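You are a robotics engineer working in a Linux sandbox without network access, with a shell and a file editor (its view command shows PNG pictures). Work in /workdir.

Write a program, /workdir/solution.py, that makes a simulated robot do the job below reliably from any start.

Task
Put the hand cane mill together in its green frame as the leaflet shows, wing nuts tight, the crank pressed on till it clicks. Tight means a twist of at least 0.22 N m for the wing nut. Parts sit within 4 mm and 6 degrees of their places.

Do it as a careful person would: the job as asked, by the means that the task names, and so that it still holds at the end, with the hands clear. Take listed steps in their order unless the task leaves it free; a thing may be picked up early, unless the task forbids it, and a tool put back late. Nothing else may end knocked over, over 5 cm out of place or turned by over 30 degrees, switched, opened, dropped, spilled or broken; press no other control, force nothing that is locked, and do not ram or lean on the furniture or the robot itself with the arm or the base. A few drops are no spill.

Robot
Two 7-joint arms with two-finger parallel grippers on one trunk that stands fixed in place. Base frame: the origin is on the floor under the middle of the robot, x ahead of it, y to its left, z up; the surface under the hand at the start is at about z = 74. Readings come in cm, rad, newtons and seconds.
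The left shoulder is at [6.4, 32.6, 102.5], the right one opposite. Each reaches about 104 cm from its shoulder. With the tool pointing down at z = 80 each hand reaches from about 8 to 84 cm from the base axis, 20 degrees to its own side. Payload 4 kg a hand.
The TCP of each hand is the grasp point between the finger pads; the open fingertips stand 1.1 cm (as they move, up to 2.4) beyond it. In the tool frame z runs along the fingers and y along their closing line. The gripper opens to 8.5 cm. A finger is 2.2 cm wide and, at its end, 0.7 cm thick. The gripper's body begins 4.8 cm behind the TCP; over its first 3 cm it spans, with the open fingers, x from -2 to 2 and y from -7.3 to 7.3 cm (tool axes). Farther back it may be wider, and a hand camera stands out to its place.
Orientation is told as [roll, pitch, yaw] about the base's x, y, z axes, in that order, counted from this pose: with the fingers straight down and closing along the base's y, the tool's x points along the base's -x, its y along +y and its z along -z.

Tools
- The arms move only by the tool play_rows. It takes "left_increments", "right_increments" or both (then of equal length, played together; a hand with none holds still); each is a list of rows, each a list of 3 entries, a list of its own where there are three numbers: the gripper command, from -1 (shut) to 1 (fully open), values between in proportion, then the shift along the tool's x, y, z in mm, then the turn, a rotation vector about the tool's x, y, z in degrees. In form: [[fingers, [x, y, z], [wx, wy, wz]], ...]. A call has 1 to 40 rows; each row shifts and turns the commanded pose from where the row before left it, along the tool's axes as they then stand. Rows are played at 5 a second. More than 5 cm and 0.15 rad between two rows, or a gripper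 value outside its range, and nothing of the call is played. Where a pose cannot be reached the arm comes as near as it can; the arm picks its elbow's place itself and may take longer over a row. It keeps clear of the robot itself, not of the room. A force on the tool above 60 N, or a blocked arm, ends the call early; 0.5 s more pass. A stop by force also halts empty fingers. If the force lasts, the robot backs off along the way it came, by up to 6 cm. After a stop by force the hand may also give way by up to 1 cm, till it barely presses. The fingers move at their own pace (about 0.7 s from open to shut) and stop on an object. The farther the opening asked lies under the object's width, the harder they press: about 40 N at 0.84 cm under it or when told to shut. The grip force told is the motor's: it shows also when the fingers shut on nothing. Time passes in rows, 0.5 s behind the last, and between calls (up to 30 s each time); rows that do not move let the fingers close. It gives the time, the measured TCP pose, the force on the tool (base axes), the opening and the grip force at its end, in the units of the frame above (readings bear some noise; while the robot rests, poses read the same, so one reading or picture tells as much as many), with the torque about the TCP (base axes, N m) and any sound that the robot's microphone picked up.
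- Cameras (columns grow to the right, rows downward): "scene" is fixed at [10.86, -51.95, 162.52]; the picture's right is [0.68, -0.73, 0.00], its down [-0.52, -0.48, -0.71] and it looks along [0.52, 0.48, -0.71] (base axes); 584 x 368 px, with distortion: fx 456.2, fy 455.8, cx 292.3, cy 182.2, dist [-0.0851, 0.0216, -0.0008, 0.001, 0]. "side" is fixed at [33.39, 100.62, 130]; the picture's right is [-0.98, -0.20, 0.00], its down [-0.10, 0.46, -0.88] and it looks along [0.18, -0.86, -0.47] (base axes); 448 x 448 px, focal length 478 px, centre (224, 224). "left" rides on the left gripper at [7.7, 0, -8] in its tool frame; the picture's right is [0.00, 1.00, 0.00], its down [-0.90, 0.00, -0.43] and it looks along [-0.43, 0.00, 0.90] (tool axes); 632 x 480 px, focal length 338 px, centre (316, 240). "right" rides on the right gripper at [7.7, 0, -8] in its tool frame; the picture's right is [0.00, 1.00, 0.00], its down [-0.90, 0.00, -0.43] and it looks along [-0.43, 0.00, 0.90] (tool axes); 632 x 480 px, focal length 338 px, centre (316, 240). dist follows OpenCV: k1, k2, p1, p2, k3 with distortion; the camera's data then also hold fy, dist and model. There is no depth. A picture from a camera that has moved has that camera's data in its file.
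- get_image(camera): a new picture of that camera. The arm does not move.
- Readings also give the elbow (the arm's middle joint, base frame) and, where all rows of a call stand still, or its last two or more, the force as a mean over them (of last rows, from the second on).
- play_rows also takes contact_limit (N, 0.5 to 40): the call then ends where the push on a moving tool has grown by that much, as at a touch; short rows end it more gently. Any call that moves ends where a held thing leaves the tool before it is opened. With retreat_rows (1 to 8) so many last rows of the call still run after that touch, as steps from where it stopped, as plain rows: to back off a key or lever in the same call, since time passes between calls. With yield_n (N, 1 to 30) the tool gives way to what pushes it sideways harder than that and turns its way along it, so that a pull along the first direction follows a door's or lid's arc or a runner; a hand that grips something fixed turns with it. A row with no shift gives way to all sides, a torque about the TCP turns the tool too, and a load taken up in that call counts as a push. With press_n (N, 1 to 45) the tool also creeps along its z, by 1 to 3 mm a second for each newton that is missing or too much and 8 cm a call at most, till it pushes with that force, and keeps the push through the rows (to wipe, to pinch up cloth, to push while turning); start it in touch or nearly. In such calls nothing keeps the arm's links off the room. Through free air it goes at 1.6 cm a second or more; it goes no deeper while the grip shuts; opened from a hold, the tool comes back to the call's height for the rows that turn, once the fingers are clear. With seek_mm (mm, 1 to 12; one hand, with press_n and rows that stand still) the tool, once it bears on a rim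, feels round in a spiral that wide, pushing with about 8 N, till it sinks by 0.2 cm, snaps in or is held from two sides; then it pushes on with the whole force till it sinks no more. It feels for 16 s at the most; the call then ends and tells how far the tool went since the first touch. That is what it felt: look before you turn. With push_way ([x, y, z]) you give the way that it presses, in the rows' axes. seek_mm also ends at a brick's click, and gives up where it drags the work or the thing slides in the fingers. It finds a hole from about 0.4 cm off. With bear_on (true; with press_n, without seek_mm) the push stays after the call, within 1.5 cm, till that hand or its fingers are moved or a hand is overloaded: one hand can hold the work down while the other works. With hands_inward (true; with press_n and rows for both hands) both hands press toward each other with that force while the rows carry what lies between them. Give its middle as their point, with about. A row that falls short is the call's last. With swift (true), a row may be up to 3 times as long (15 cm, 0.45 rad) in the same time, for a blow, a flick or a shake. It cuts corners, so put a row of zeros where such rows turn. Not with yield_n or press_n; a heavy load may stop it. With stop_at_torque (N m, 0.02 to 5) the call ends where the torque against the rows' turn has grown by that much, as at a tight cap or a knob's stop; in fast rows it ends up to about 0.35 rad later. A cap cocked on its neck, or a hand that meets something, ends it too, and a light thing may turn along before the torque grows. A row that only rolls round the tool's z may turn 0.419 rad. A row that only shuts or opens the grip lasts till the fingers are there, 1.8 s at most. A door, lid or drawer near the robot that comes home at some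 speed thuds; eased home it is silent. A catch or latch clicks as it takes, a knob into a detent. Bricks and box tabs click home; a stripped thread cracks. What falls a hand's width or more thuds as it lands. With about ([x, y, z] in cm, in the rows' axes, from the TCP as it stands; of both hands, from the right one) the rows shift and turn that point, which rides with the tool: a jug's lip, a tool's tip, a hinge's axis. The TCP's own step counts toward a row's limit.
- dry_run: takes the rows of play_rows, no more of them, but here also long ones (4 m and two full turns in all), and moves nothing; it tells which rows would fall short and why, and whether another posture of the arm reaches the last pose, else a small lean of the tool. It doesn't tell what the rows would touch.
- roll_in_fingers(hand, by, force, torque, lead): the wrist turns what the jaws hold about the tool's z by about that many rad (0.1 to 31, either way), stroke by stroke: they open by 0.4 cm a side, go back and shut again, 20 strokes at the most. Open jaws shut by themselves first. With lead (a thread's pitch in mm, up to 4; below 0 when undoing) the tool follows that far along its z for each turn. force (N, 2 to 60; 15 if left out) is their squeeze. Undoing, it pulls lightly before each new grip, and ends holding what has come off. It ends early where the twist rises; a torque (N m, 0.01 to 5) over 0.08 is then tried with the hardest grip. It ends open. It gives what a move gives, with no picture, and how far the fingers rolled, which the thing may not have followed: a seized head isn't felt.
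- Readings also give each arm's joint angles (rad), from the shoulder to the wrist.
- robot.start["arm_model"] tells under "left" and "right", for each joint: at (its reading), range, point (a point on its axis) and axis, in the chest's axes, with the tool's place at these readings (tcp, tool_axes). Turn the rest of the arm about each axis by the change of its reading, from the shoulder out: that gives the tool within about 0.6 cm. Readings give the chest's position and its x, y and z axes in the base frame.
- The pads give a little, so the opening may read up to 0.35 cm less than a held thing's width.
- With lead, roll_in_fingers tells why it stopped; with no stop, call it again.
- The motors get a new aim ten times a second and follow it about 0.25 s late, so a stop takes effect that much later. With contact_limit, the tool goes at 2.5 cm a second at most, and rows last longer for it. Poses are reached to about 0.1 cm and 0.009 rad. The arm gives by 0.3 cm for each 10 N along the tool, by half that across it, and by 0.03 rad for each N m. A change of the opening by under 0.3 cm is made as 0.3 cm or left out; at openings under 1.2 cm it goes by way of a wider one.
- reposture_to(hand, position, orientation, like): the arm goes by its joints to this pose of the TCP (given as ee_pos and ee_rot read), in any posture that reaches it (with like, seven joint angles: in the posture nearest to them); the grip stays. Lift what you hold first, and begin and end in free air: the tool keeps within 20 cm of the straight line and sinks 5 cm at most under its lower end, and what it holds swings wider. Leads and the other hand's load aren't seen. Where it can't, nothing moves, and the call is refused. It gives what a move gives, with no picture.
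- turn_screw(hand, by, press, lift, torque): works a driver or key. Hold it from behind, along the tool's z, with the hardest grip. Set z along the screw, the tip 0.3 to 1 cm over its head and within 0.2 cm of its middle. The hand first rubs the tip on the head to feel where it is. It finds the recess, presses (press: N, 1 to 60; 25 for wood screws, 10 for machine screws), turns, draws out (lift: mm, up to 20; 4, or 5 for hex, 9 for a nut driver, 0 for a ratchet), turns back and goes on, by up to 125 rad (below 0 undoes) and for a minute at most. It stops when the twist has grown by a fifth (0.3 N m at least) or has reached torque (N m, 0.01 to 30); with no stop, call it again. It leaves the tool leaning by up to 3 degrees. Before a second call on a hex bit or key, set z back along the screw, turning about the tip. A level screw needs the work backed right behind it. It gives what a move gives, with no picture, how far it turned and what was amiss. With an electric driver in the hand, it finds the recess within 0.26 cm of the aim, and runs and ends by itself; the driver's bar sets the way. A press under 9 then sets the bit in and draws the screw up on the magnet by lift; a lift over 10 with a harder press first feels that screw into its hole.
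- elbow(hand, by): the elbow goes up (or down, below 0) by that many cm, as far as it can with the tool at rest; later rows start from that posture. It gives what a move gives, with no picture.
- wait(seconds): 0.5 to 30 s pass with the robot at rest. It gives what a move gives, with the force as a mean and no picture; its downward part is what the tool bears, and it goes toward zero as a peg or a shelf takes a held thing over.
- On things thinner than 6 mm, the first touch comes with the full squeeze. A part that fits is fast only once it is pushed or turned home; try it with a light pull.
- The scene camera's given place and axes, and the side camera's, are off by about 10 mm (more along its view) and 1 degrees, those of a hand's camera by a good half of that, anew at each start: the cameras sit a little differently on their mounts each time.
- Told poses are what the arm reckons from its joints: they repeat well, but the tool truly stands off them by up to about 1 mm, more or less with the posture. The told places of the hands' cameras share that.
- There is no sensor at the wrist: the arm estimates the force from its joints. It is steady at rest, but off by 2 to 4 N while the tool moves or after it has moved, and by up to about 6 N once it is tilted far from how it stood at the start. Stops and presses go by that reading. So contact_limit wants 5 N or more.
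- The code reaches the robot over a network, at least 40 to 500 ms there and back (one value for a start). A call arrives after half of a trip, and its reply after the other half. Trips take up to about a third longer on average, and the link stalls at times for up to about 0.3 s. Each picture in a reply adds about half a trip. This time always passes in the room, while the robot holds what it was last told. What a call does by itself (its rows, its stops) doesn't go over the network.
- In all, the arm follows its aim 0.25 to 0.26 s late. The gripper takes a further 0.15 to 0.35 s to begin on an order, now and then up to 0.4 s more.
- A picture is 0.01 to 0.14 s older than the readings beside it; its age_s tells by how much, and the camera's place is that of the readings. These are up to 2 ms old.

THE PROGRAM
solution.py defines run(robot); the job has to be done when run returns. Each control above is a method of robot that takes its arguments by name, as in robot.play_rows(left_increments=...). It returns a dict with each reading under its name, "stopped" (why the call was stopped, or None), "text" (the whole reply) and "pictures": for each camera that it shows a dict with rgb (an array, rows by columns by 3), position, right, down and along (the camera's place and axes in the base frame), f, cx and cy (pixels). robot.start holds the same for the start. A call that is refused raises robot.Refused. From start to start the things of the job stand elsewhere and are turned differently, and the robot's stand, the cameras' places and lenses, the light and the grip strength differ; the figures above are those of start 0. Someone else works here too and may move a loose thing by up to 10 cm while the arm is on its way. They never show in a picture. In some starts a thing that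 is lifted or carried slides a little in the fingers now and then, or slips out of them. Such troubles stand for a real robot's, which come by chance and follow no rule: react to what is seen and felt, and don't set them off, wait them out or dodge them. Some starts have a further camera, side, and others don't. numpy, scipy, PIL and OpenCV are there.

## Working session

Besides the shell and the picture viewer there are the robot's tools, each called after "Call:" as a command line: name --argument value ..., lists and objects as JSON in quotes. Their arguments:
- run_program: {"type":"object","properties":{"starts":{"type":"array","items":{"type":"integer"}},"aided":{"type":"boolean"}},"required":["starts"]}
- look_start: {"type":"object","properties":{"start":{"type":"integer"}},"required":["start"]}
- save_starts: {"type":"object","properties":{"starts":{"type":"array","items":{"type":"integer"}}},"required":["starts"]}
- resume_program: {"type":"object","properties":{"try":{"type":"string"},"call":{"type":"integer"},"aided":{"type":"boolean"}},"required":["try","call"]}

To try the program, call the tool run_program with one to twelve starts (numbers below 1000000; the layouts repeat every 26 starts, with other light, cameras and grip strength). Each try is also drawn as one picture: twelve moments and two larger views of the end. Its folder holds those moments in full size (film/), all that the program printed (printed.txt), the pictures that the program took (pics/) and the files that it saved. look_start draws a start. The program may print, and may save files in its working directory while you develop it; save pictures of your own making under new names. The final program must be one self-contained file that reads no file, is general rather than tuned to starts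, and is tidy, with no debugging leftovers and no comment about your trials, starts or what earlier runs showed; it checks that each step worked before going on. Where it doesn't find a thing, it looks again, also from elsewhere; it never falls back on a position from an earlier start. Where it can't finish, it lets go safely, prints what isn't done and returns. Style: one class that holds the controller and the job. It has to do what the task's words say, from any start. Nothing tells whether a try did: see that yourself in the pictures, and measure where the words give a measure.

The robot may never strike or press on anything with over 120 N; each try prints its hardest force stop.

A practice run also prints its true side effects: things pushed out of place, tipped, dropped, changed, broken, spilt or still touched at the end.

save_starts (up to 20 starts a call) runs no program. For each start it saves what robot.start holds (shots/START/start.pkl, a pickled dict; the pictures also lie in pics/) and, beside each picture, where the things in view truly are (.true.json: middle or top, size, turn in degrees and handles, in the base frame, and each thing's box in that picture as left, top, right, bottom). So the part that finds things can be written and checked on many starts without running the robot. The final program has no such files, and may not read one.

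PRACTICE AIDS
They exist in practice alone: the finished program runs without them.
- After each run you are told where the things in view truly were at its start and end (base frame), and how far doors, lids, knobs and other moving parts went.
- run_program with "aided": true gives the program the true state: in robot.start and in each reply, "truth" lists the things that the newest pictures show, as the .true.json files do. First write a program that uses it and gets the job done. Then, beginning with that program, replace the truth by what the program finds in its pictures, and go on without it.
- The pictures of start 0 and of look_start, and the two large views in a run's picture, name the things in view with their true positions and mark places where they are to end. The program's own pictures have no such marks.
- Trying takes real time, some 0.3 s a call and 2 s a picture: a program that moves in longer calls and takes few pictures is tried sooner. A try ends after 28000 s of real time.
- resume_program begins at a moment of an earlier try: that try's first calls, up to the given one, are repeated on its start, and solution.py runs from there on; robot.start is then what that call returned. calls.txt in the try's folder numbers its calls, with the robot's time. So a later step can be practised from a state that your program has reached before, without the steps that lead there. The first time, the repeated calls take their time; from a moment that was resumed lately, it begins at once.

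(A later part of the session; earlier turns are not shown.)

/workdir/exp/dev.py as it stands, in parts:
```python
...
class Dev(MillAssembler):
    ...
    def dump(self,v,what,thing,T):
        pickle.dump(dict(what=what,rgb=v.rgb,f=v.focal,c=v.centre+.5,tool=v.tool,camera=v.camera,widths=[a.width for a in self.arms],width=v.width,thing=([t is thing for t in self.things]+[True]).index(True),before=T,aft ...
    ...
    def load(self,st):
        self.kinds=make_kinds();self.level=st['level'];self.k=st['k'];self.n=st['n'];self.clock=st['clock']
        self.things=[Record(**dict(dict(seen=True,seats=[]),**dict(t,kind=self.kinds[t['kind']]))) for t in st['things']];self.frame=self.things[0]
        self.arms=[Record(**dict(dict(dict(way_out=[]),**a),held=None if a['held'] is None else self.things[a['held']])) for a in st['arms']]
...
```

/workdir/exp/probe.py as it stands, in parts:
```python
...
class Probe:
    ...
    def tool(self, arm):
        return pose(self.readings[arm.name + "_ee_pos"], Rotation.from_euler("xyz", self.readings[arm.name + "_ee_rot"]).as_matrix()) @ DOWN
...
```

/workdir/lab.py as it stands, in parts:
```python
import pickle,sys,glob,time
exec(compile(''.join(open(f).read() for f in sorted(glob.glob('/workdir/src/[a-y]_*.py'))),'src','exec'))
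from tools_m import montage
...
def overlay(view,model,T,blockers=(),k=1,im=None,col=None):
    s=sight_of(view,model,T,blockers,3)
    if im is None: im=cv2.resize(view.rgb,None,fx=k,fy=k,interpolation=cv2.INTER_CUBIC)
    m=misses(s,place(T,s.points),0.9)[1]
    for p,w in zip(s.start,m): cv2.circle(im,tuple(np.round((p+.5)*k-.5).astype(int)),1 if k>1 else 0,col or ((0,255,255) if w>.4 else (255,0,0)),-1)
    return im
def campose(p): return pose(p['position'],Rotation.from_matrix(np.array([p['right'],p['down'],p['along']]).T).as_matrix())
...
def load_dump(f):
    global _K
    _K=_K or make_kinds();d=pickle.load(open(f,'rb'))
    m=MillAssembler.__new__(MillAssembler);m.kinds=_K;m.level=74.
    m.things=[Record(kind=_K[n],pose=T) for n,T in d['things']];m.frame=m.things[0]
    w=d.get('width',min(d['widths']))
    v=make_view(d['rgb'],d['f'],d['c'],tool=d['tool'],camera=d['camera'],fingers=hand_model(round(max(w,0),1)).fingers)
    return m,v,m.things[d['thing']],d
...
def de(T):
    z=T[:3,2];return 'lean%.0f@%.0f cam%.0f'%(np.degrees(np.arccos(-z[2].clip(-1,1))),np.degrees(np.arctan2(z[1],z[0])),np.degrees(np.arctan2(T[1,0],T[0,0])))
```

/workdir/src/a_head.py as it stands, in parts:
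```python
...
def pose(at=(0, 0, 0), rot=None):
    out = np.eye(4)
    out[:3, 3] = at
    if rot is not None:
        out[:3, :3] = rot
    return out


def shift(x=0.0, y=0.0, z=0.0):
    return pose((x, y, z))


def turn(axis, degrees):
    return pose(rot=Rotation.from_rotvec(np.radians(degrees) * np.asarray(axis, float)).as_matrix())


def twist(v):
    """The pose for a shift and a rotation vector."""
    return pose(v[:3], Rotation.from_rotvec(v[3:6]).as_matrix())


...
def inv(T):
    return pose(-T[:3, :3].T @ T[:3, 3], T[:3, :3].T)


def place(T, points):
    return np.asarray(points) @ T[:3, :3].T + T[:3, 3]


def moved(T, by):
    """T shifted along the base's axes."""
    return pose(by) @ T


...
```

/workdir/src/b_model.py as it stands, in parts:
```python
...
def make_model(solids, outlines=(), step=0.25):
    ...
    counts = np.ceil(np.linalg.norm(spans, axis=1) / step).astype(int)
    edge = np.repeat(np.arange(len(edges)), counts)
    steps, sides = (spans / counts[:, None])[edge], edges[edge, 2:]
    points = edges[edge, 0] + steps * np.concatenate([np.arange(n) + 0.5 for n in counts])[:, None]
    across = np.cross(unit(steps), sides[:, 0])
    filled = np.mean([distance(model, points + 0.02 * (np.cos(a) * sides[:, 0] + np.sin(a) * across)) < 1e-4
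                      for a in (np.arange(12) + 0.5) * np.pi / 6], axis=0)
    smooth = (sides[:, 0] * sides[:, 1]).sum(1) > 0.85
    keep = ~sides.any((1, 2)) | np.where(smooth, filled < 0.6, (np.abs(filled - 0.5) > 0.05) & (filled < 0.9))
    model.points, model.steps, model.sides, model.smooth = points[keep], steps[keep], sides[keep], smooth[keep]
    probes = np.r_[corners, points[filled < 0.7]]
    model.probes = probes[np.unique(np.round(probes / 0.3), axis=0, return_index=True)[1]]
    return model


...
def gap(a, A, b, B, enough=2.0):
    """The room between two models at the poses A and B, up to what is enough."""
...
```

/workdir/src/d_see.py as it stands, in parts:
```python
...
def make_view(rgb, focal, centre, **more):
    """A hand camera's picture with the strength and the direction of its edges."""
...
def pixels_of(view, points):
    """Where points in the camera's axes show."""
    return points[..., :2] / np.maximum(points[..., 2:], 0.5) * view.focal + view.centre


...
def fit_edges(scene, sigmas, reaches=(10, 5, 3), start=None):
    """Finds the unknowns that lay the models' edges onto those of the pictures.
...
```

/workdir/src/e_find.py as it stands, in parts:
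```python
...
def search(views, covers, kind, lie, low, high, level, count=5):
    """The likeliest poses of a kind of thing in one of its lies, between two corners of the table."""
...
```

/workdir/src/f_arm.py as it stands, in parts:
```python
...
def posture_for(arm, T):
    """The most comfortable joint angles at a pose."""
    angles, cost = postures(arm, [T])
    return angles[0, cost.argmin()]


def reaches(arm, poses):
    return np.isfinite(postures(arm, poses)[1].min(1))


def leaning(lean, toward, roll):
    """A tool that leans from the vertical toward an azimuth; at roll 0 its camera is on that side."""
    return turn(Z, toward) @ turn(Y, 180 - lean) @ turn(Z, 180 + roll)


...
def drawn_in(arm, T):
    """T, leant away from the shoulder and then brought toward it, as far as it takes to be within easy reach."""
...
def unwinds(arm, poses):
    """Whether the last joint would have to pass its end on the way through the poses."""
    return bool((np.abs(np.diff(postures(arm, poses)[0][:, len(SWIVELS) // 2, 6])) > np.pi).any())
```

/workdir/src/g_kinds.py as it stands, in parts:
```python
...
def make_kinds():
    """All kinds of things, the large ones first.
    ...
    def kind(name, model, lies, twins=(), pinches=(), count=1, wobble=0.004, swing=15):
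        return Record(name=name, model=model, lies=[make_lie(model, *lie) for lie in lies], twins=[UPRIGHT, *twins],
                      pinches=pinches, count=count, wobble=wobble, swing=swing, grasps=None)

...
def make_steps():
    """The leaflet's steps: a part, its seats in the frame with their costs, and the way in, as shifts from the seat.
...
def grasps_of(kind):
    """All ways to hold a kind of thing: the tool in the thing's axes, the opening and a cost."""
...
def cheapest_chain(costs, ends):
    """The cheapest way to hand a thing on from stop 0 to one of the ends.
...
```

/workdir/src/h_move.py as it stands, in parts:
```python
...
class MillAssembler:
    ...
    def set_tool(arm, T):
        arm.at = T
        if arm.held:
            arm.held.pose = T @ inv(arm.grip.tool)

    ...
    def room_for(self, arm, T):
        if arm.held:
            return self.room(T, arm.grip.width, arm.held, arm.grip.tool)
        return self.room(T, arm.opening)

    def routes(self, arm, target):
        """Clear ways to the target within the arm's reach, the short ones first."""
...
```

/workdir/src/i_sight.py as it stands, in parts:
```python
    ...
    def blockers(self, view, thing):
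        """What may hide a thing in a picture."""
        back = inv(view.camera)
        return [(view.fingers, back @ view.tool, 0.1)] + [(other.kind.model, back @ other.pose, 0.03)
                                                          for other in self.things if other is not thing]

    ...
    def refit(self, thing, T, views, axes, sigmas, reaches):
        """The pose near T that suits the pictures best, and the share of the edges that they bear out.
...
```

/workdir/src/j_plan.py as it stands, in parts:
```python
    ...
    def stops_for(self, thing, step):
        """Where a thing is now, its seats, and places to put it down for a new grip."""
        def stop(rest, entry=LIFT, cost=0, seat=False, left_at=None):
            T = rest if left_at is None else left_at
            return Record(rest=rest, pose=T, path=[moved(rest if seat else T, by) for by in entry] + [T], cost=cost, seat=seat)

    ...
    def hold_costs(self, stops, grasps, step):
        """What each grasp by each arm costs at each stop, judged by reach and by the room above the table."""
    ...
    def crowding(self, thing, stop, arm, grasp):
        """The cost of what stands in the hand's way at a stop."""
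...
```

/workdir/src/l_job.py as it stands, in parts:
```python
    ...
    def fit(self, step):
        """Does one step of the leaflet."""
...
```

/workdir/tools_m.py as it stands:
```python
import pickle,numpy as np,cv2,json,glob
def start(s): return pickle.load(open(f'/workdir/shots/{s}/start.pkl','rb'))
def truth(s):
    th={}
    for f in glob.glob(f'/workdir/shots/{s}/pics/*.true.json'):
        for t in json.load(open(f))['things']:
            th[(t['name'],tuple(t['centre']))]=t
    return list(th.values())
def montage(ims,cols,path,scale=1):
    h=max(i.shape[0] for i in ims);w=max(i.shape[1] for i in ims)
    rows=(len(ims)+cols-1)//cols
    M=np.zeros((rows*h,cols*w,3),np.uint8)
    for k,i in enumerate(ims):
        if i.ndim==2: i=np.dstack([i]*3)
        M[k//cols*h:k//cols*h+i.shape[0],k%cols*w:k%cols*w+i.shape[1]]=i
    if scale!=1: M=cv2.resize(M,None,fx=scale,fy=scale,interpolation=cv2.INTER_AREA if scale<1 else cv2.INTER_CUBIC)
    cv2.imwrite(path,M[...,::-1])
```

```bash
cd /workdir && python - <<'P'
from lab import *
ims=[]
for f in ('runs/026_start5/v0139_grip.pkl','runs/026_start17/v0135_grip.pkl'):
    m,v,t,d=load_dump(f)
    for T in (d['before'],d['after']):
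        r=m.refit(t,T,[v],pose(T[:3,3]),[0.015]*3+[0.002]*3,(4,3))
        im=overlay(v,t.kind.model,inv(v.camera)@r.pose,m.blockers(v,t),3)
        c=(pixels_of(v,place(inv(v.camera)@T,t.kind.model.middle))*3).astype(int)
        ims.append(im[max(c[1]-250,0):c[1]+250,c[0]-250:c[0]+250]);print(r.support,r.matched,gap(t.kind.model,r.pose,m.frame.kind.model,m.frame.pose))
    ims.append(cv2.resize(v.rgb,None,fx=3,fy=3,interpolation=cv2.INTER_CUBIC)[max(c[1]-250,0):c[1]+250,c[0]-250:c[0]+250])
montage(ims,3,'tmp/a.png')
P
```

```text
0.5376743490540692 443.2490002710602 0.0052032470703125
0.6872846359313902 614.8307259838479 -0.42064571380615234
0.5387545420329496 470.20260747074667 -0.06032705307006836
0.693200644952186 635.9648951193744 -0.4214482307434082
```

View /workdir/tmp/a.png

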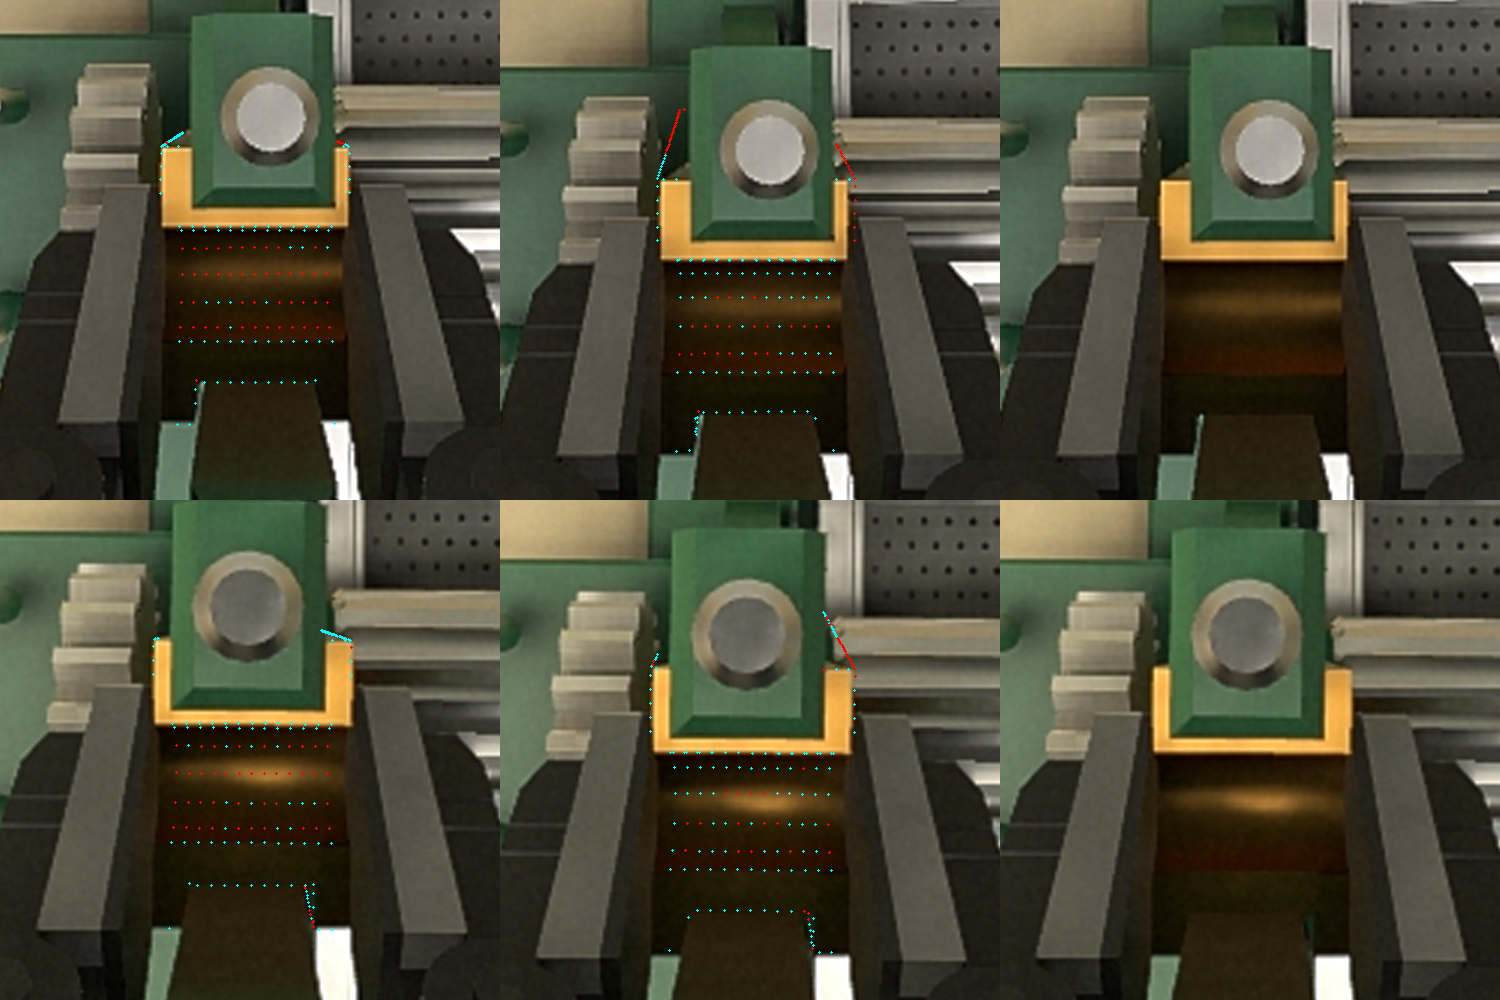

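```bash
cd /workdir && cp -r src old/src_026 && python - <<'P'
import re
def sub(f,a,b):
    s=open(f).read();assert s.count(a)==1,(f,a,s.count(a));open(f,'w').write(s.replace(a,b))
sub('src/b_model.py',"(np.abs(filled - 0.5) > 0.05)","(np.abs(filled - 0.5) > 0.09)")
P
cat > ed.py <<'P'
def sub(f,a,b):
    f='/workdir/src/'+f+'.py' if '/' not in f else f
    s=open(f).read();assert s.count(a)==1,(f,a,s.count(a));open(f,'w').write(s.replace(a,b))
def method(f,name,new):
    """replace a method/function by name"""
    import re
    f='/workdir/src/'+f+'.py' if '/' not in f else f
    s=open(f).read();m=re.search(r'^( *)def '+name+r'\(',s,re.M);assert m,name
    ind=m.group(1);rest=s[m.end():];e=re.search(r'\n+(?= {0,%d}[^ \n])'%len(ind),rest)
    end=m.end()+(e.start() if e else len(rest.rstrip('\n')))
    open(f,'w').write(s[:m.start()]+new.strip('\n')+s[end:])
P
cat > tmp/reg.py <<'P'
from lab import *
import collections,sys
res=collections.defaultdict(list)
for f in sorted(glob.glob('runs/026_*/v*_grip.pkl'))[::2]+sorted(glob.glob('runs/026_*/v*_place.pkl')):
    m,v,t,d=load_dump(f)
    r=m.refit(t,d['after'],[v],pose(d['after'][:3,3]),[0.03]*3+[0.004]*3,(4,3))
    res[t.kind.name,d['what']].append(r.support)
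for k in sorted(res): print(k,len(res[k]),np.percentile(res[k],[0,10,50,100]))
P
python -c "exec(open('tmp/reg.py').read())"; ls runs/026_*/v*_grip.pkl | wc -l; grep -c "" runs/026_*/log.txt; grep -h "left the tool" runs/026_*/log.txt | cut -c1-150; grep -H "TROUBLE" runs/026_*/log.txt | cut -c1-100 | awk '{k=$1; sub(/:.*/,"",k); $1="";$2=""; print k,$0}' | cut -c1-80 | uniq -c
```

```text
('crank', 'grip') 2 [0.783 0.784 0.786 0.788]
('crank', 'place') 2 [0.798 0.8   0.809 0.819]
('feed chute', 'grip') 2 [0.789 0.791 0.796 0.803]
('feed chute', 'place') 2 [0.799 0.806 0.833 0.867]
('gear guard', 'grip') 7 [0.791 0.793 0.817 0.886]
('gear guard', 'place') 6 [0.762 0.778 0.818 0.846]
('juice pan', 'grip') 22 [0.602 0.661 0.762 0.86 ]
('juice pan', 'place') 14 [0.689 0.753 0.779 0.833]
('long roller', 'grip') 6 [0.628 0.656 0.69  0.726]
('long roller', 'place') 6 [0.619 0.636 0.693 0.769]
('pulp strainer', 'grip') 15 [0.597 0.756 0.782 0.867]
('pulp strainer', 'place') 10 [0.844 0.847 0.873 0.905]
('short block', 'grip') 15 [0.658 0.685 0.726 0.766]
('short block', 'place') 14 [0.02  0.671 0.737 0.791]
('short roller', 'grip') 12 [0.577 0.584 0.688 0.763]
('short roller', 'place') 10 [0.672 0.707 0.736 0.785]
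('tall block', 'grip') 169 [0.429 0.562 0.61  0.784]
('tall block', 'place') 22 [0.558 0.644 0.692 0.777]
('top bridge', 'grip') 6 [0.769 0.781 0.798 0.845]
('top bridge', 'place') 6 [0.795 0.804 0.817 0.879]
('wing nut', 'grip') 18 [0.347 0.411 0.452 0.682]
('wing nut', 'place') 30 [0.291 0.554 0.617 0.723]
548
runs/026_start17/log.txt:903
runs/026_start23/log.txt:260
runs/026_start3/log.txt:612
runs/026_start5/log.txt:574
runs/026_start7/log.txt:664
runs/026_start8/log.txt:460
57 t132   rows 25 {} [74.02, 34.81, 91.8] F [-0.2, -0.3, -1.5] T 0.0 w 0.0 stopped in row 5 (left hand): the held thing left the tool; the commanded p
445 t933   rows 15 {} [56.01, -26.49, 92.65] F [0.0, -0.4, -1.7] T -0.08 w 0.0 stopped in row 5 (right hand): the held thing left the tool; the comman
465 t966   rows 15 {} [56.57, -24.42, 98.07] F [-0.8, -0.4, -1.4] T -0.07 w 0.0 stopped in row 9 (right hand): the held thing left the tool; the comma
534 t1125   rows 15 {'stop_at_torque': 0.35} [62.56, 4.96, 95.67] F [0.2, 1.7, 1.4] T -0.16 w 0.0 stopped in row 14 (left hand): the held thing left t
      6 runs/026_start17/log.txt   TROUBLE the tall block doesn't go in ['File "solution
      2 runs/026_start17/log.txt   TROUBLE the tall block doesn't sit right ['File "solu
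      7 runs/026_start17/log.txt   TROUBLE the tall block doesn't go in ['File "solution
      1 runs/026_start23/log.txt   TROUBLE the hand was stopped on its way ['File "solut
      9 runs/026_start23/log.txt   TROUBLE no grip takes the pulp strainer to its place 
      2 runs/026_start3/log.txt   TROUBLE the hand was stopped on its way ['File "soluti
      9 runs/026_start5/log.txt   TROUBLE the tall block doesn't go in ['File "solution.
      1 runs/026_start7/log.txt   TROUBLE the wing nut isn't seen on its stud ['ile "sol
      1 runs/026_start7/log.txt   TROUBLE the fingers missed the wings of the nut ['File
      9 runs/026_start8/log.txt   TROUBLE there is no clear way for the hand ['ile "solu
```

```bash
cd /workdir && cat plantest.py | head -60; cat tmp/p5.py; python - <<'P'
from tools_m import *
for t in truth(23): print(t['name'],t['centre'],t['yaw'],t.get('tilt'),t['size'])
P
```

```text
from lab import *
from tools_m import start,truth
NAMES={'juice pan':'juice pan','pulp strainer':'pulp strainer','short roller':'short roller','long roller':'long roller','tall bearing block':'tall block','short bearing block':'short block','gear guard':'gear guard','top bridge':'top bridge','feed chute':'feed chute','wing nut':'wing nut','mill crank':'crank','roller rest':'roller rest'}
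def true_things(K,tr):
    out=[]
    for t in tr:
        if t['name'] not in NAMES: continue
        k=K[NAMES[t['name']]];yaw=t['yaw']+{'crank':0,'wing nut':0,'short roller':180,'long roller':180}.get(k.name,90)
        if 'roller' in k.name: yaw=(yaw+90)%180-90
        if any(o.kind is k and np.hypot(*(place(o.pose,k.model.middle)[:2]-t['centre'][:2]))<1 for o in out): continue
        out.append(Record(kind=k,pose=shift(*t['centre'][:2],74)@turn(Z,yaw)@k.lies[0].pose,fitted=False,source=None))
    return out
def setup(s,yc):
    m=MillAssembler(Record(start=start(s)))
    m.frame=Record(kind=m.kinds['frame'],pose=shift(64,yc,74),fitted=True)
    m.things=[m.frame,Record(kind=m.kinds['leaflet'],pose=shift(86,yc+8,74),fitted=True)]+true_things(m.kinds,truth(s))
    return m
def describe(T):
    z=T[:3,2];return 'lean%.0f@%.0f cam%.0f'%(np.degrees(np.arccos(-z[2].clip(-1,1))),np.degrees(np.arctan2(z[1],z[0])),np.degrees(np.arctan2(T[1,0],T[0,0])))
if __name__=='__main__':
  for a in sys.argv[1:]:
    s,yc=map(int,a.split(':'));m=setup(s,yc);print('start',s,len(m.things))
    for step in make_steps():
        c=[t for t in m.things if t.kind.name==step.name and not t.fitted]
        if not c: print(step.name,'missing');continue
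        th=c[0];t=time.time();out='%-13s %s'%(step.name,th.pose[:2,3].round())
        try:
            for i in range(4):
                leg=m.plan(th,step)
                out+=' | %s w%.1f c%.1f %s -> %s'%(leg.arm.name[0],leg.grasp.width,leg.cost,describe(th.pose@leg.grasp.tool),describe(leg.stop.pose@leg.grasp.tool))
                th.pose=leg.stop.rest
                if leg.stop.seat: break
                out+=' %s'%th.pose[:2,3].round()
        except RuntimeError as e: out+=' FAIL %s'%e;th.pose=m.frame.pose@step.seats[0][0]
        th.fitted=True
        print(out,'%.1fs'%(time.time()-t))
from lab import *
m=load_state('runs/014_start0/s0277.pkl');steps=make_steps();rng=np.random.default_rng(0)
th=[t for t in m.things if t.kind.name=='wing nut'][0]
for i in range(14):
    th.pose=shift(rng.uniform(76,92),rng.uniform(-52,-10),m.level)@turn(Z,rng.uniform(0,360))@th.kind.lies[i%2].pose
    if min(gap(th.kind.model,th.pose,o.kind.model,o.pose) for o in m.things if o is not th)<.5: continue
    t=time.time();leg=m.plan(th,steps[10]);t1=time.time()
    f=None if leg else m.plan_nudge(th)
    print(th.pose[:2,3],leg and de(th.pose@leg.grasp.tool),f and (f.arm.name,f.by,de(f.stroke[1]),f.stroke[1][:3,3]),'%.1f %.1f'%(t1-t,time.time()-t1))
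juice pan [74.6, 28.4, 75.6] -175.0 0 [8.4, 13.0, 3.2]
pulp strainer [91.3, 44.5, 75.4] -104.0 0 [8.8, 12.1, 2.8]
short roller [60.3, 37.6, 77.6] -155.0 90 [4.6, 4.6, 15.2]
long roller [53.4, 32.9, 77.6] -155.0 90 [4.6, 4.6, 18.0]
tall bearing block [52.6, 6.2, 76.3] 151.0 0 [2.1, 3.0, 4.7]
short bearing block [59.4, -33.0, 75.6] 2.0 0 [2.1, 3.0, 3.2]
tall bearing block [53.2, -32.6, 76.3] -115.0 0 [2.1, 3.0, 4.7]
short bearing block [53.7, -13.1, 75.6] -142.0 0 [2.1, 3.0, 3.2]
gear guard [69.2, -33.5, 79.5] 96.0 0 [4.3, 6.2, 11.1]
top bridge [68.1, -45.1, 75.3] -173.0 0 [13.2, 5.4, 2.6]
feed chute [94.4, -25.1, 75.0] -170.0 0 [13.2, 5.7, 2.1]
wing nut [55.4, 19.5, 74.6] 151.0 100 [3.4, 1.7, 2.1]
wing nut [80.1, -21.2, 74.6] 105.0 100 [3.4, 1.7, 2.1]
mill crank [63.3, -24.2, 75.2] 10.0 90 [10.9, 2.4, 8.6]
roller rest [56.9, 35.1, 75.9] -65.0 0 [14.0, 13.6, 3.8]
```

```bash
cd /workdir && cat > tmp/lay.py <<'P'
from lab import *
from tools_m import start,truth
K=make_kinds();out={}
for s in range(26):
    p=start(s)['pictures']['scene'];print(p.keys()) if s==0 else 0
    A=np.array([[p['f'],0,p['cx']-.5],[0,p.get('fy',p['f']),p['cy']-.5],[0,0,1]]);B=A.copy();B[1,1]=p['f']
    rgb=cv2.undistort(p['rgb'],A,np.array(p.get('dist',[0]*5),float),None,B)
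    v=make_view(rgb,p['f'],(p['cx'],p['cy']),camera=campose(p))
    def sc(k,T):
        x,sup=fit_edges(lambda x:[(v,k.model,inv(v.camera)@T@twist(x),[])],[1.2,1.2,1.2,.01,.01,.02],(12,8,5,3));return sup[0,0]/sup[0,1],(T@twist(x))[:3,3]
    f=max(((*sc(K['frame'],shift(64,y,74)),y) for y in (-10,-5,0,5,10)),key=lambda r:r[0])
    l=max(((*sc(K['leaflet'],shift(x,y,74)),x,y) for y in range(-24,25,3) for x in (86,)),key=lambda r:r[0])
    out[s]=(f[2],l[1][1]-f[1][1]+f[2]);print(s,'%.2f'%f[0],f[1],f[2],'%.2f'%l[0],l[1],len(truth(s)))
pickle.dump(out,open('tmp/lay.pkl','wb'))
P
python -c "exec(open('tmp/lay.py').read())"; grep -h "survey leaflet" runs/026_*/log.txt
```

```text
dict_keys(['position', 'right', 'down', 'along', 'f', 'cx', 'cy', 'fy', 'dist', 'model', 'age_s', 'rgb'])
0 0.57 [65.629 11.599 74.442] 10 0.88 [87.294  8.763 74.466] 15
1 0.70 [65.085  1.209 74.394] 5 0.83 [88.135  7.576 74.585] 15
2 0.70 [64.796 -4.224 75.073] 0 0.87 [ 85.467 -11.26   74.113] 14
3 0.65 [65.492  0.108 75.798] -5 0.91 [86.527 -3.016 75.469] 15
4 0.66 [65.233  0.649 75.92 ] 0 0.85 [86.433 -0.823 75.039] 15
5 0.71 [64.459  1.241 73.689] 5 0.86 [87.306 -7.18  72.692] 15
6 0.60 [61.298  9.685 72.939] 10 0.88 [83.254 12.889 72.281] 14
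7 0.69 [62.2    9.93  73.357] 10 0.84 [84.432  8.806 72.787] 14
8 0.65 [63.366 -0.67  73.105] 5 0.88 [84.672 -4.16  73.218] 15
9 0.62 [63.64  1.35 75.76] 5 0.80 [85.211 -0.02  75.621] 15
10 0.64 [66.409 10.265 75.112] 10 0.84 [89.03   1.518 74.373] 15
11 0.70 [64.165  5.807 75.903] 10 0.84 [84.761  9.167 75.443] 15
12 0.67 [61.06  -4.437 73.943] -5 0.87 [82.23  -9.398 72.577] 14
13 0.69 [66.162  1.182 75.629] 0 0.85 [87.337  5.369 75.52 ] 15
14 0.43 [64.016 -1.577 73.372] 0 0.84 [84.256  0.923 72.901] 15
15 0.70 [65.23   7.386 74.331] 10 0.81 [88.411  8.414 73.702] 15
16 0.70 [61.808 -9.339 74.482] -10 0.84 [81.4   -7.54  73.622] 14
17 0.68 [61.495 -3.543 75.078] -5 0.87 [84.388  0.048 74.714] 15
18 0.72 [62.313  9.679 74.811] 10 0.84 [84.728 12.473 74.099] 15
19 0.63 [63.664 -0.832 72.761] -5 0.87 [87.162 -3.152 71.759] 14
20 0.69 [64.022  0.381 74.283] 0 0.88 [82.973 -0.228 73.748] 15
21 0.69 [64.386 -1.104 73.162] 5 0.86 [86.512  0.522 72.754] 15
22 0.70 [64.421 10.233 74.264] 10 0.84 [87.059  9.816 73.464] 15
23 0.70 [65.335  9.494 74.217] 10 0.85 [88.019 10.174 73.663] 15
24 0.71 [65.16  -0.637 72.888] 0 0.87 [88.203  3.788 72.212] 15
25 0.68 [64.011 -0.751 75.117] 0 0.87 [84.705  0.291 74.381] 15
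43 t77  survey leaflet q0.83 [96.26  5.35 87.37]
42 t75  survey leaflet q0.95 [95.19 11.67 87.48]
43 t90  survey leaflet q0.95 [94.87 -3.65 87.5 ]
43 t76  survey leaflet q0.95 [95.36 -9.07 87.54]
42 t86  survey leaflet q0.93 [95.23  8.27 87.55]
43 t90  survey leaflet q0.94 [94.55 -2.77 87.49]
```

```bash
cd /workdir && sed -i 's/out\[s\]=(f\[2\],l\[1\]\[1\]-f\[1\]\[1\]+f\[2\])/yc=5*round(f[1][1]\/5);out[s]=(yc,l[1][1]-f[1][1]+yc)/' tmp/lay.py && python -c "exec(open('tmp/lay.py').read())" >/dev/null && cat > fake.py <<'P'
"""kinematic stand-in for the robot: tests planning and routes offline"""
from lab import *
from tools_m import start,truth
NAMES={'tall bearing block':'tall block','short bearing block':'short block','mill crank':'crank'}
LAY=pickle.load(open('/workdir/tmp/lay.pkl','rb'));K=make_kinds();STEPS=make_steps()
def true_things(tr,flip=0):
    out=[]
    for t in tr:
        k=K.get(NAMES.get(t['name'],t['name']))
        if not k: continue
        yaw=t['yaw']+{'crank':0,'wing nut':0,'short roller':180,'long roller':180}.get(k.name,90)
        if 'roller' in k.name: yaw=(yaw+90)%180-90+180*flip
        if any(o.kind is k and np.hypot(*(place(o.pose,k.model.middle)[:2]-t['centre'][:2]))<1 for o in out): continue
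        out.append(new_thing(k,shift(*t['centre'][:2],74)@turn(Z,yaw)@k.lies[0].pose))
    return out
def new_thing(k,T,fitted=False): return Record(kind=k,pose=T,fitted=fitted,source=None,seats=[],seen=True)
class Bot:
    class Refused(Exception): pass
    def __init__(s,n): s.start=start(n)
    def dry_run(s,**k):
        (name,rows),=k.items();arm=s.m.arms[name[0]=='r'];P=[arm.at]
        for r in rows: P.append(P[-1]@twist(np.r_[np.array(r[1])/10,np.radians(r[2])]))
        return dict(text='short' if unwinds(arm,P) else '')
class Fake(MillAssembler):
    def __init__(s,n,flip=0):
        super().__init__(Bot(n));s.robot.m=s;s.kinds=K;yc,yl=LAY[n%26];s.notes=[];s.rows=0;s.level=74.
        s.frame=new_thing(K['frame'],shift(64,yc,74),True)
        s.things=[s.frame,new_thing(K['leaflet'],shift(85.7,yl,74),True)]+true_things(truth(n),flip)
        for a in s.arms: s.reposture(a,moved(leaning(15,-20*a.side,0),(56,-52*a.side,102)));a.parked=True;a.idle_twist=0
    def call(s,name,**k): return {}
    def reposture(s,arm,T): s.set_tool(arm,T);arm.joints=posture_for(arm,T);arm.wound=0
    def play(s,arm,poses,**o):
        s.rows+=len(poses)+3
        if not reaches(arm,poses[-1:]).all(): s.notes.append('UNREACH')
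        if len(poses)>1 and unwinds(arm,[arm.at]+poses): s.notes.append('UNWIND')
        if not o and len(poses)>1 and min(s.room_for(arm,T) for T in poses)<-0.05: s.notes.append('HIT%.2f'%min(s.room_for(arm,T) for T in poses))
        s.reposture(arm,poses[-1]);arm.width=arm.opening or s.leg.grasp.width;return True
    def look(s,arm): return Record(tool=arm.at)
    def check_place(s,*a): return True
    def check_grip(s,*a): pass
    def drift(s,*a): return np.eye(4)
    def find_again(s,t): t.seen=True
    def screw_down(s,arm,stop): arm.held=None
    def press_on(s,*a): pass
    def sits(s,arm,t,seat): t.pose=seat;return True
    def feel(s,arm,*poses,**o):
        if o.get('pace')==0.12: return False
        return super().feel(arm,*poses,**o)
    def report(s,t): s.notes.append('!'+str(t))
    def plan(s,t,step):
        leg=super().plan(t,step)
        if leg: s.leg=leg
        return leg
    def take(s,t,leg):
        s.notes.append('%s w%.1f c%.1f %s'%(leg.arm.name[0],leg.grasp.width,leg.cost,de(t.pose@leg.grasp.tool)));return super().take(t,leg)
    def nudge(s,t):
        p=t.pose;super().nudge(t);s.notes.append('nudge->%s'%place(t.pose,t.kind.model.middle)[:2].round())
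    def do(s,k):
        s.notes=[];t=time.process_time();step=STEPS[k]
        try: s.fit(step);ok=True
        except LookupError: ok=False
        n=[x for i,x in enumerate(s.notes) if i==0 or x!=s.notes[i-1]]
        return ok,' | '.join(n[:7])+' %.0fs'%(time.process_time()-t)
    def skip(s,k):
        step=STEPS[k];c=[t for t in s.things if t.kind.name==step.name and not t.fitted]
        if c: c[0].pose=s.frame.pose@step.seats[0][0];c[0].fitted=True
        else: s.things.append(new_thing(K[step.name],s.frame.pose@step.seats[0][0],True))
        for a in s.arms: a.held=None
if __name__=='__main__':
    for n in map(int,sys.argv[1:]):
        m=Fake(n)
        for k,step in enumerate(STEPS):
            c=[t for t in m.things if t.kind.name==step.name and not t.fitted]
            if not c: print(n,step.name,'missing');m.skip(k);continue
            at={id(t):place(t.pose,t.kind.model.middle)[:2].round() for t in c}
            ok,txt=m.do(k)
            if not ok: m.skip(k)
            if not ok or any(w in txt for w in ('!','UN','HIT','nudge')) or txt.count('|')>(step.name in('wing nut','crank')): print(n,'ok ' if ok else 'FAIL',step.name,[at[id(t)] for t in c if t.fitted],txt,flush=True)
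P
(python fake.py $(seq 0 2 24) > tmp/f0.txt 2>&1 & python fake.py $(seq 1 2 25) > tmp/f1.txt 2>&1; wait); cat tmp/f0.txt tmp/f1.txt | cut -c1-260
```

```text
Still running in the background as job /tmp/bash_jobs.1000/20d465c63f9e (pid 5827).
```

```bash
cd /workdir && cat tmp/f0.txt tmp/f1.txt | cut -c1-260
```

```text
0 ok  feed chute [array([ 88., -21.])] r w5.7 c9.7 lean30@-6 cam-6 | l w5.9 c3.4 lean0@0 cam-150 6s
2 FAIL wing nut [array([53., -9.])] !no grip takes the wing nut to its place 134s
4 ok  feed chute [array([ 92., -34.])] r w5.9 c9.6 lean45@30 cam30 | r w5.9 c3.3 lean0@0 cam60 5s
8 ok  wing nut [array([79.,  2.])] nudge->[71. 15.] | l w3.4 c11.5 lean6@-44 cam136 | l w0.3 c4.3 lean0@0 cam30 4s
10 ok  wing nut [array([ 82., -30.])] nudge->[ 70. -40.] | r w3.4 c11.4 lean1@-57 cam123 | l w0.3 c3.7 lean0@0 cam-30 4s
10 FAIL crank [array([ 71., -28.])] r w2.4 c5.1 lean15@86 cam-94 | !there is no clear way for the hand | r w2.4 c5.1 lean15@86 cam-94 | !there is no clear way for the hand | r w2.4 c5.1 lean15@86 cam-94 | !there is no clear way for the hand | r w2.4 c5.1 lean1
12 ok  gear guard [array([ 88., -43.])] r w4.1 c8.8 lean30@8 cam8 | r w6.2 c3.6 lean30@30 cam30 3s
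12 FAIL wing nut [array([54.,  7.])] nudge->[56. 12.] | nudge->[62. 12.] | nudge->[65. 17.] | nudge->[66. 22.] | nudge->[67. 27.] | nudge->[68. 33.] | nudge->[67. 38.] 56s
14 ok  wing nut [array([75., -8.])] r w3.4 c18.0 lean4@-1 cam-1 | r w3.4 c11.5 lean1@-90 cam90 | l w0.3 c4.4 lean0@0 cam-30 6s
16 ok  juice pan [array([71.,  7.])] l w0.1 c4.2 lean0@0 cam1 | HIT-0.07 1s
16 ok  gear guard [array([ 92., -51.])] r w6.2 c8.6 lean45@4 cam4 | r w6.2 c3.6 lean15@-120 cam-120 2s
16 ok  wing nut [array([ 54., -21.])] r w3.4 c16.0 lean1@-138 cam-138 | l w3.4 c10.9 lean1@150 cam-30 | r w0.3 c4.5 lean0@0 cam30 8s
18 ok  wing nut [array([ 84., -22.])] nudge->[ 76. -29.] | r w3.4 c11.7 lean1@-89 cam91 | l w0.3 c3.8 lean0@0 cam-30 4s
22 ok  pulp strainer [array([89., 43.])] l w0.1 c7.3 lean30@36 cam36 | l w0.1 c3.4 lean0@0 cam-30 3s
22 FAIL wing nut [array([ 55., -44.])] r w3.4 c11.3 lean1@-134 cam46 | !there is no clear way for the hand | r w3.4 c11.3 lean1@-134 cam46 | !there is no clear way for the hand | r w3.4 c11.3 lean1@-134 cam46 | !there is no clear way for the hand | r w3.4 c11.
1 FAIL wing nut [array([41., -9.])] l w3.4 c10.1 lean1@69 cam-111 | r w0.3 c3.7 lean0@0 cam60 | !there is no clear way for the hand | r w0.3 c3.7 lean0@0 cam60 | !there is no clear way for the hand | r w0.3 c3.7 lean0@0 cam60 | !there is no clear way for the h
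1 FAIL feed chute [array([ 58., -26.])] r w5.9 c3.4 lean0@0 cam-114 | !there is no clear way for the hand | r w5.9 c3.4 lean0@0 cam-114 | !there is no clear way for the hand | r w5.9 c3.4 lean0@0 cam-114 | !there is no clear way for the hand | r w5.9 c3.4 lean
1 FAIL crank [array([ 61., -41.])] r w2.4 c5.1 lean15@85 cam-95 | !there is no clear way for the hand | r w2.4 c5.1 lean15@85 cam-95 | !there is no clear way for the hand | r w2.4 c5.1 lean15@85 cam-95 | !there is no clear way for the hand | r w2.4 c5.1 lean15
5 FAIL wing nut [array([52., -0.])] !no grip takes the wing nut to its place 147s
7 ok  wing nut [array([ 87., -23.])] nudge->[ 76. -13.] | r w3.4 c16.9 lean4@-17 cam-17 | l w3.4 c10.4 lean1@-150 cam30 | l w0.3 c3.8 lean0@0 cam0 9s
9 ok  short block [array([ 79., -48.])] r w3.0 c9.6 lean45@44 cam-136 | r w2.1 c4.0 lean0@0 cam30 4s
9 ok  gear guard [array([ 71., -42.])] r w6.2 c6.8 lean0@0 cam-21 | l w6.2 c3.1 lean0@0 cam-60 2s
11 FAIL pulp strainer [array([93., 39.])] !no grip takes the pulp strainer to its place 172s
13 ok  tall block [array([80., -2.])] l w3.0 c9.1 lean30@1 cam1 | r w2.1 c4.6 lean30@30 cam30 4s
13 ok  wing nut [array([ 67., -21.])] r w3.4 c11.1 lean1@31 cam-149 | UNWIND | r w0.3 c3.7 lean0@0 cam30 3s
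15 ok  gear guard [array([ 80., -34.])] r w4.1 c8.3 lean15@-2 cam-2 | l w6.2 c3.0 lean0@0 cam-0 2s
17 FAIL gear guard [array([ 89., -37.])] r w6.2 c8.4 lean45@-30 cam150 | !there is no clear way for the hand 6s
```

```bash
cd /workdir && (tail -n +16 tmp/f0.txt; tail -n +13 tmp/f1.txt) | cut -c1-200; cat > tmp/d1.py <<'P'
from fake import *
def upto(n,k):
    m=Fake(n)
    for j in range(k): m.skip(j)
    return m
for n,k in ((10,13),(1,12),(17,8)):
    m=upto(n,k);m.do(k);leg=m.leg;a=leg.arm;print(n,m.notes[:3],a.at[:3,3],de(a.at),a.held and 1)
    T=(leg.stop.path[0]@a.grip.tool) if a.held else drawn_in(a,leg.start.pose@leg.grasp.tool@shift(z=-9))
    print(' target',T[:3,3],de(T),'room',m.room_for(a,a.at),m.room_for(a,T),len(list(m.routes(a,T))))
P
python -c "exec(open('tmp/d1.py').read())"
```

```text
17 FAIL wing nut [array([ 36., -23.])] nudge->[ 69. -21.] | nudge->[ 64. -23.] | nudge->[ 58. -21.] | nudge->[ 53. -20.] | nudge->[ 48. -18.] | nudge->[ 47. -12.] | nudge->[46. -7.] 52s
17 FAIL feed chute [array([ 97., -28.])] !no grip takes the feed chute to its place 91s
19 ok  pulp strainer [array([86., 34.])] l w0.8 c9.8 lean15@5 cam5 | l w0.1 c3.4 lean0@0 cam-90 2s
21 ok  gear guard [array([ 89., -44.])] r w4.1 c9.1 lean30@18 cam18 | l w6.2 c3.0 lean0@0 cam30 2s
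23 FAIL pulp strainer [array([91., 44.])] !no grip takes the pulp strainer to its place 176s
23 FAIL wing nut [array([55., 20.])] !no grip takes the wing nut to its place 68s
23 ok  wing nut [array([ 80., -21.])] nudge->[ 66. -16.] | r w3.4 c10.8 lean1@-165 cam15 | l w0.3 c3.8 lean0@0 cam-30 4s
23 ok  feed chute [array([ 94., -25.])] r w5.7 c9.8 lean30@10 cam10 | r w5.9 c3.5 lean0@0 cam150 3s
25 ok  gear guard [array([ 78., -35.])] r w6.2 c7.0 lean15@-14 cam-14 | l w6.2 c3.0 lean0@0 cam-90 2s
25 FAIL wing nut [array([ 68., -32.])] r w3.4 c10.5 lean1@-133 cam47 | !there is no clear way for the hand | r w3.4 c10.5 lean1@-133 cam47 | !there is no clear way for the hand | r w3.4 c10.5 lean1@-1
25 FAIL feed chute [array([ 65., -19.])] r w5.9 c3.3 lean0@0 cam-70 | !there is no clear way for the hand | r w5.9 c3.3 lean0@0 cam-70 | !there is no clear way for the hand | r w5.9 c3.3 lean0@0 cam-7
25 FAIL crank [array([ 66., -44.])] r w2.4 c5.2 lean15@83 cam-97 | !there is no clear way for the hand | r w2.4 c5.2 lean15@83 cam-97 | !there is no clear way for the hand | r w2.4 c5.2 lean15@83 cam-
10 ['r w2.4 c5.2 lean15@86 cam-94'] [64.     0.445 92.827] lean15@90 cam-90 None
 target [ 66.562 -26.257  87.637] lean15@86 cam-94 room 1.0356942415237427 1.5 16
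1 ['r w5.9 c3.4 lean0@0 cam-114'] [56.92  0.   90.13] lean0@0 cam180 None
 target [ 56.963 -27.006  87.33 ] lean0@0 cam-114 room 1.5 1.5 8
17 ['r w6.2 c8.4 lean45@-30 cam150', '!there is no clear way for the hand', '!there is no clear way for the hand'] [ 52. -42. 110.] lean33@-177 cam-2 1
 target [37.579 -6.    86.614] lean45@180 cam-0 room 1.5 1.5 0
```

```bash
cd /workdir && cat > tmp/d1.py <<'P'
from fake import *
def upto(n,k):
    m=Fake(n)
    for j in range(k): m.skip(j)
    return m
for n in (12,17,23,2,5):
  for k in (10,11):
    m=upto(n,k);step=STEPS[k]
    for th in [t for t in m.things if t.kind.name==step.name and not t.fitted]:
        stops,ends=m.stops_for(th,step);G=grasps_of(th.kind);C=m.hold_costs(stops,G,step);holds=list(itertools.product(m.arms,G))
        def ok(i): return [(holds[h][0].name[0],de(stops[i].pose@holds[h][1].tool),round(C[i,h]+m.crowding(th,stops[i],*holds[h]),1)) for h in np.flatnonzero(np.isfinite(C[i]))]
        print(n,k,th.pose[:2,3].round(),len(G),len(stops),'start',ok(0),'seat',ok(1),cheapest_chain(C,ends)[0])
P
python -c "exec(open('tmp/d1.py').read())" | cut -c1-420
```

```text
12 10 [54.  6.] 318 243 start [('l', 'lean6@-85 cam95', np.float64(1.5)), ('l', 'lean6@-85 cam-85', np.float64(1.4)), ('l', 'lean1@-85 cam95', np.float64(1.1)), ('l', 'lean1@-85 cam-85', np.float64(1.0)), ('l', 'lean4@95 cam95', np.float64(1.4)), ('l', 'lean4@95 cam-85', np.float64(1.2)), ('r', 'lean6@-85 cam95', np.float64(1.4)), ('r', 'lean6@-85 cam-85', np.float64(1.6)), ('r', 'lean1@-85 cam95', np.float64(1.0)), 
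12 10 [ 48. -40.] 318 243 start [('r', 'lean6@67 cam-113', np.float64(1.4)), ('r', 'lean6@67 cam67', np.float64(1.4)), ('r', 'lean1@67 cam-113', np.float64(1.0)), ('r', 'lean1@67 cam67', np.float64(1.0)), ('r', 'lean4@-113 cam-113', np.float64(1.3)), ('r', 'lean4@-113 cam67', np.float64(1.3))] seat [('l', 'lean0@0 cam180', np.float64(inf)), ('l', 'lean0@0 cam0', np.float64(inf))] 11.893011823304763
12 11 [ 48. -40.] 318 243 start [('r', 'lean6@67 cam-113', np.float64(1.4)), ('r', 'lean6@67 cam67', np.float64(1.4)), ('r', 'lean1@67 cam-113', np.float64(1.0)), ('r', 'lean1@67 cam67', np.float64(1.0)), ('r', 'lean4@-113 cam-113', np.float64(1.3)), ('r', 'lean4@-113 cam67', np.float64(1.3))] seat [('r', 'lean0@0 cam180', np.float64(1.3)), ('r', 'lean0@0 cam0', np.float64(1.0))] 8.898153893125224
17 10 [ 37. -24.] 318 243 start [('l', 'lean6@-31 cam149', np.float64(1.6)), ('l', 'lean6@-31 cam-31', np.float64(1.5)), ('l', 'lean1@-31 cam149', np.float64(1.1)), ('l', 'lean1@-31 cam-31', np.float64(1.0)), ('l', 'lean4@149 cam149', np.float64(1.4)), ('l', 'lean4@149 cam-31', np.float64(1.2)), ('r', 'lean6@-31 cam149', np.float64(2.2)), ('r', 'lean6@-31 cam-31', np.float64(2.4)), ('r', 'lean1@-31 cam149', np.float6
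17 10 [77. -7.] 318 243 start [('r', 'lean6@60 cam-120', np.float64(2.7)), ('r', 'lean6@60 cam60', np.float64(2.5))] seat [('l', 'lean0@0 cam180', np.float64(inf)), ('l', 'lean0@0 cam0', np.float64(inf))] 12.779732922856738
17 11 [77. -7.] 318 243 start [('r', 'lean6@60 cam-120', np.float64(2.7)), ('r', 'lean6@60 cam60', np.float64(2.5))] seat [('r', 'lean0@0 cam180', np.float64(1.3)), ('r', 'lean0@0 cam0', np.float64(1.0))] 10.735500308949053
23 10 [55. 19.] 318 195 start [('l', 'lean6@-119 cam61', np.float64(inf)), ('l', 'lean6@-119 cam-119', np.float64(inf)), ('l', 'lean1@-119 cam61', np.float64(inf)), ('l', 'lean1@-119 cam-119', np.float64(inf)), ('l', 'lean4@61 cam61', np.float64(inf)), ('l', 'lean4@61 cam-119', np.float64(inf)), ('r', 'lean4@61 cam61', np.float64(inf)), ('r', 'lean4@61 cam-119', np.float64(inf))] seat [('l', 'lean0@0 cam180', np.floa
23 10 [ 79. -21.] 318 243 start [] seat [('l', 'lean0@0 cam180', np.float64(1.3)), ('l', 'lean0@0 cam0', np.float64(1.0))] inf
23 11 [ 79. -21.] 318 243 start [] seat [('l', 'lean0@0 cam180', np.float64(1.3)), ('l', 'lean0@0 cam0', np.float64(1.0)), ('r', 'lean0@0 cam180', np.float64(2.5)), ('r', 'lean0@0 cam0', np.float64(2.3))] inf
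2 10 [54. -9.] 318 243 start [('l', 'lean6@-13 cam167', np.float64(1.6)), ('l', 'lean6@-13 cam-13', np.float64(inf)), ('l', 'lean1@-13 cam167', np.float64(1.2)), ('l', 'lean1@-13 cam-13', np.float64(inf)), ('l', 'lean4@167 cam167', np.float64(1.4)), ('l', 'lean4@167 cam-13', np.float64(inf)), ('r', 'lean6@-13 cam167', np.float64(1.5)), ('r', 'lean6@-13 cam-13', np.float64(inf)), ('r', 'lean1@-13 cam167', np.float64(1
2 10 [ 58. -29.] 318 243 start [('r', 'lean6@-174 cam6', np.float64(1.4)), ('r', 'lean6@-174 cam-174', np.float64(1.8)), ('r', 'lean1@-174 cam6', np.float64(1.0)), ('r', 'lean1@-174 cam-174', np.float64(1.4)), ('r', 'lean4@6 cam6', np.float64(1.2)), ('r', 'lean4@6 cam-174', np.float64(1.6))] seat [('l', 'lean0@0 cam180', np.float64(inf)), ('l', 'lean0@0 cam0', np.float64(inf))] 11.60860148909149
2 11 [ 58. -29.] 318 243 start [('r', 'lean6@-174 cam6', np.float64(1.4)), ('r', 'lean6@-174 cam-174', np.float64(1.8)), ('r', 'lean1@-174 cam6', np.float64(1.0)), ('r', 'lean1@-174 cam-174', np.float64(1.4)), ('r', 'lean4@6 cam6', np.float64(1.2)), ('r', 'lean4@6 cam-174', np.float64(1.6))] seat [('r', 'lean0@0 cam180', np.float64(1.3)), ('r', 'lean0@0 cam0', np.float64(1.0))] 8.921761159166385
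5 10 [51. -1.] 318 243 start [('l', 'lean6@-132 cam48', np.float64(inf)), ('l', 'lean6@-132 cam-132', np.float64(inf)), ('l', 'lean1@-132 cam48', np.float64(inf)), ('l', 'lean1@-132 cam-132', np.float64(inf)), ('l', 'lean4@48 cam48', np.float64(inf)), ('l', 'lean4@48 cam-132', np.float64(inf)), ('r', 'lean6@-132 cam48', np.float64(inf)), ('r', 'lean6@-132 cam-132', np.float64(inf)), ('r', 'lean1@-132 cam48', np.float
5 10 [ 33. -30.] 318 243 start [('l', 'lean6@-168 cam12', np.float64(1.7)), ('l', 'lean6@-168 cam-168', np.float64(1.7)), ('l', 'lean1@-168 cam12', np.float64(1.1)), ('l', 'lean1@-168 cam-168', np.float64(1.1)), ('l', 'lean4@12 cam12', np.float64(1.3)), ('l', 'lean4@12 cam-168', np.float64(1.3)), ('r', 'lean6@-168 cam12', np.float64(1.6)), ('r', 'lean6@-168 cam-168', np.float64(1.8)), ('r', 'lean1@-168 cam12', np.flo
5 11 [ 33. -30.] 318 243 start [('l', 'lean6@-168 cam12', np.float64(1.7)), ('l', 'lean6@-168 cam-168', np.float64(1.7)), ('l', 'lean1@-168 cam12', np.float64(1.1)), ('l', 'lean1@-168 cam-168', np.float64(1.1)), ('l', 'lean4@12 cam12', np.float64(1.3)), ('l', 'lean4@12 cam-168', np.float64(1.3)), ('r', 'lean6@-168 cam12', np.float64(1.6)), ('r', 'lean6@-168 cam-168', np.float64(1.8)), ('r', 'lean1@-168 cam12', np.flo
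```

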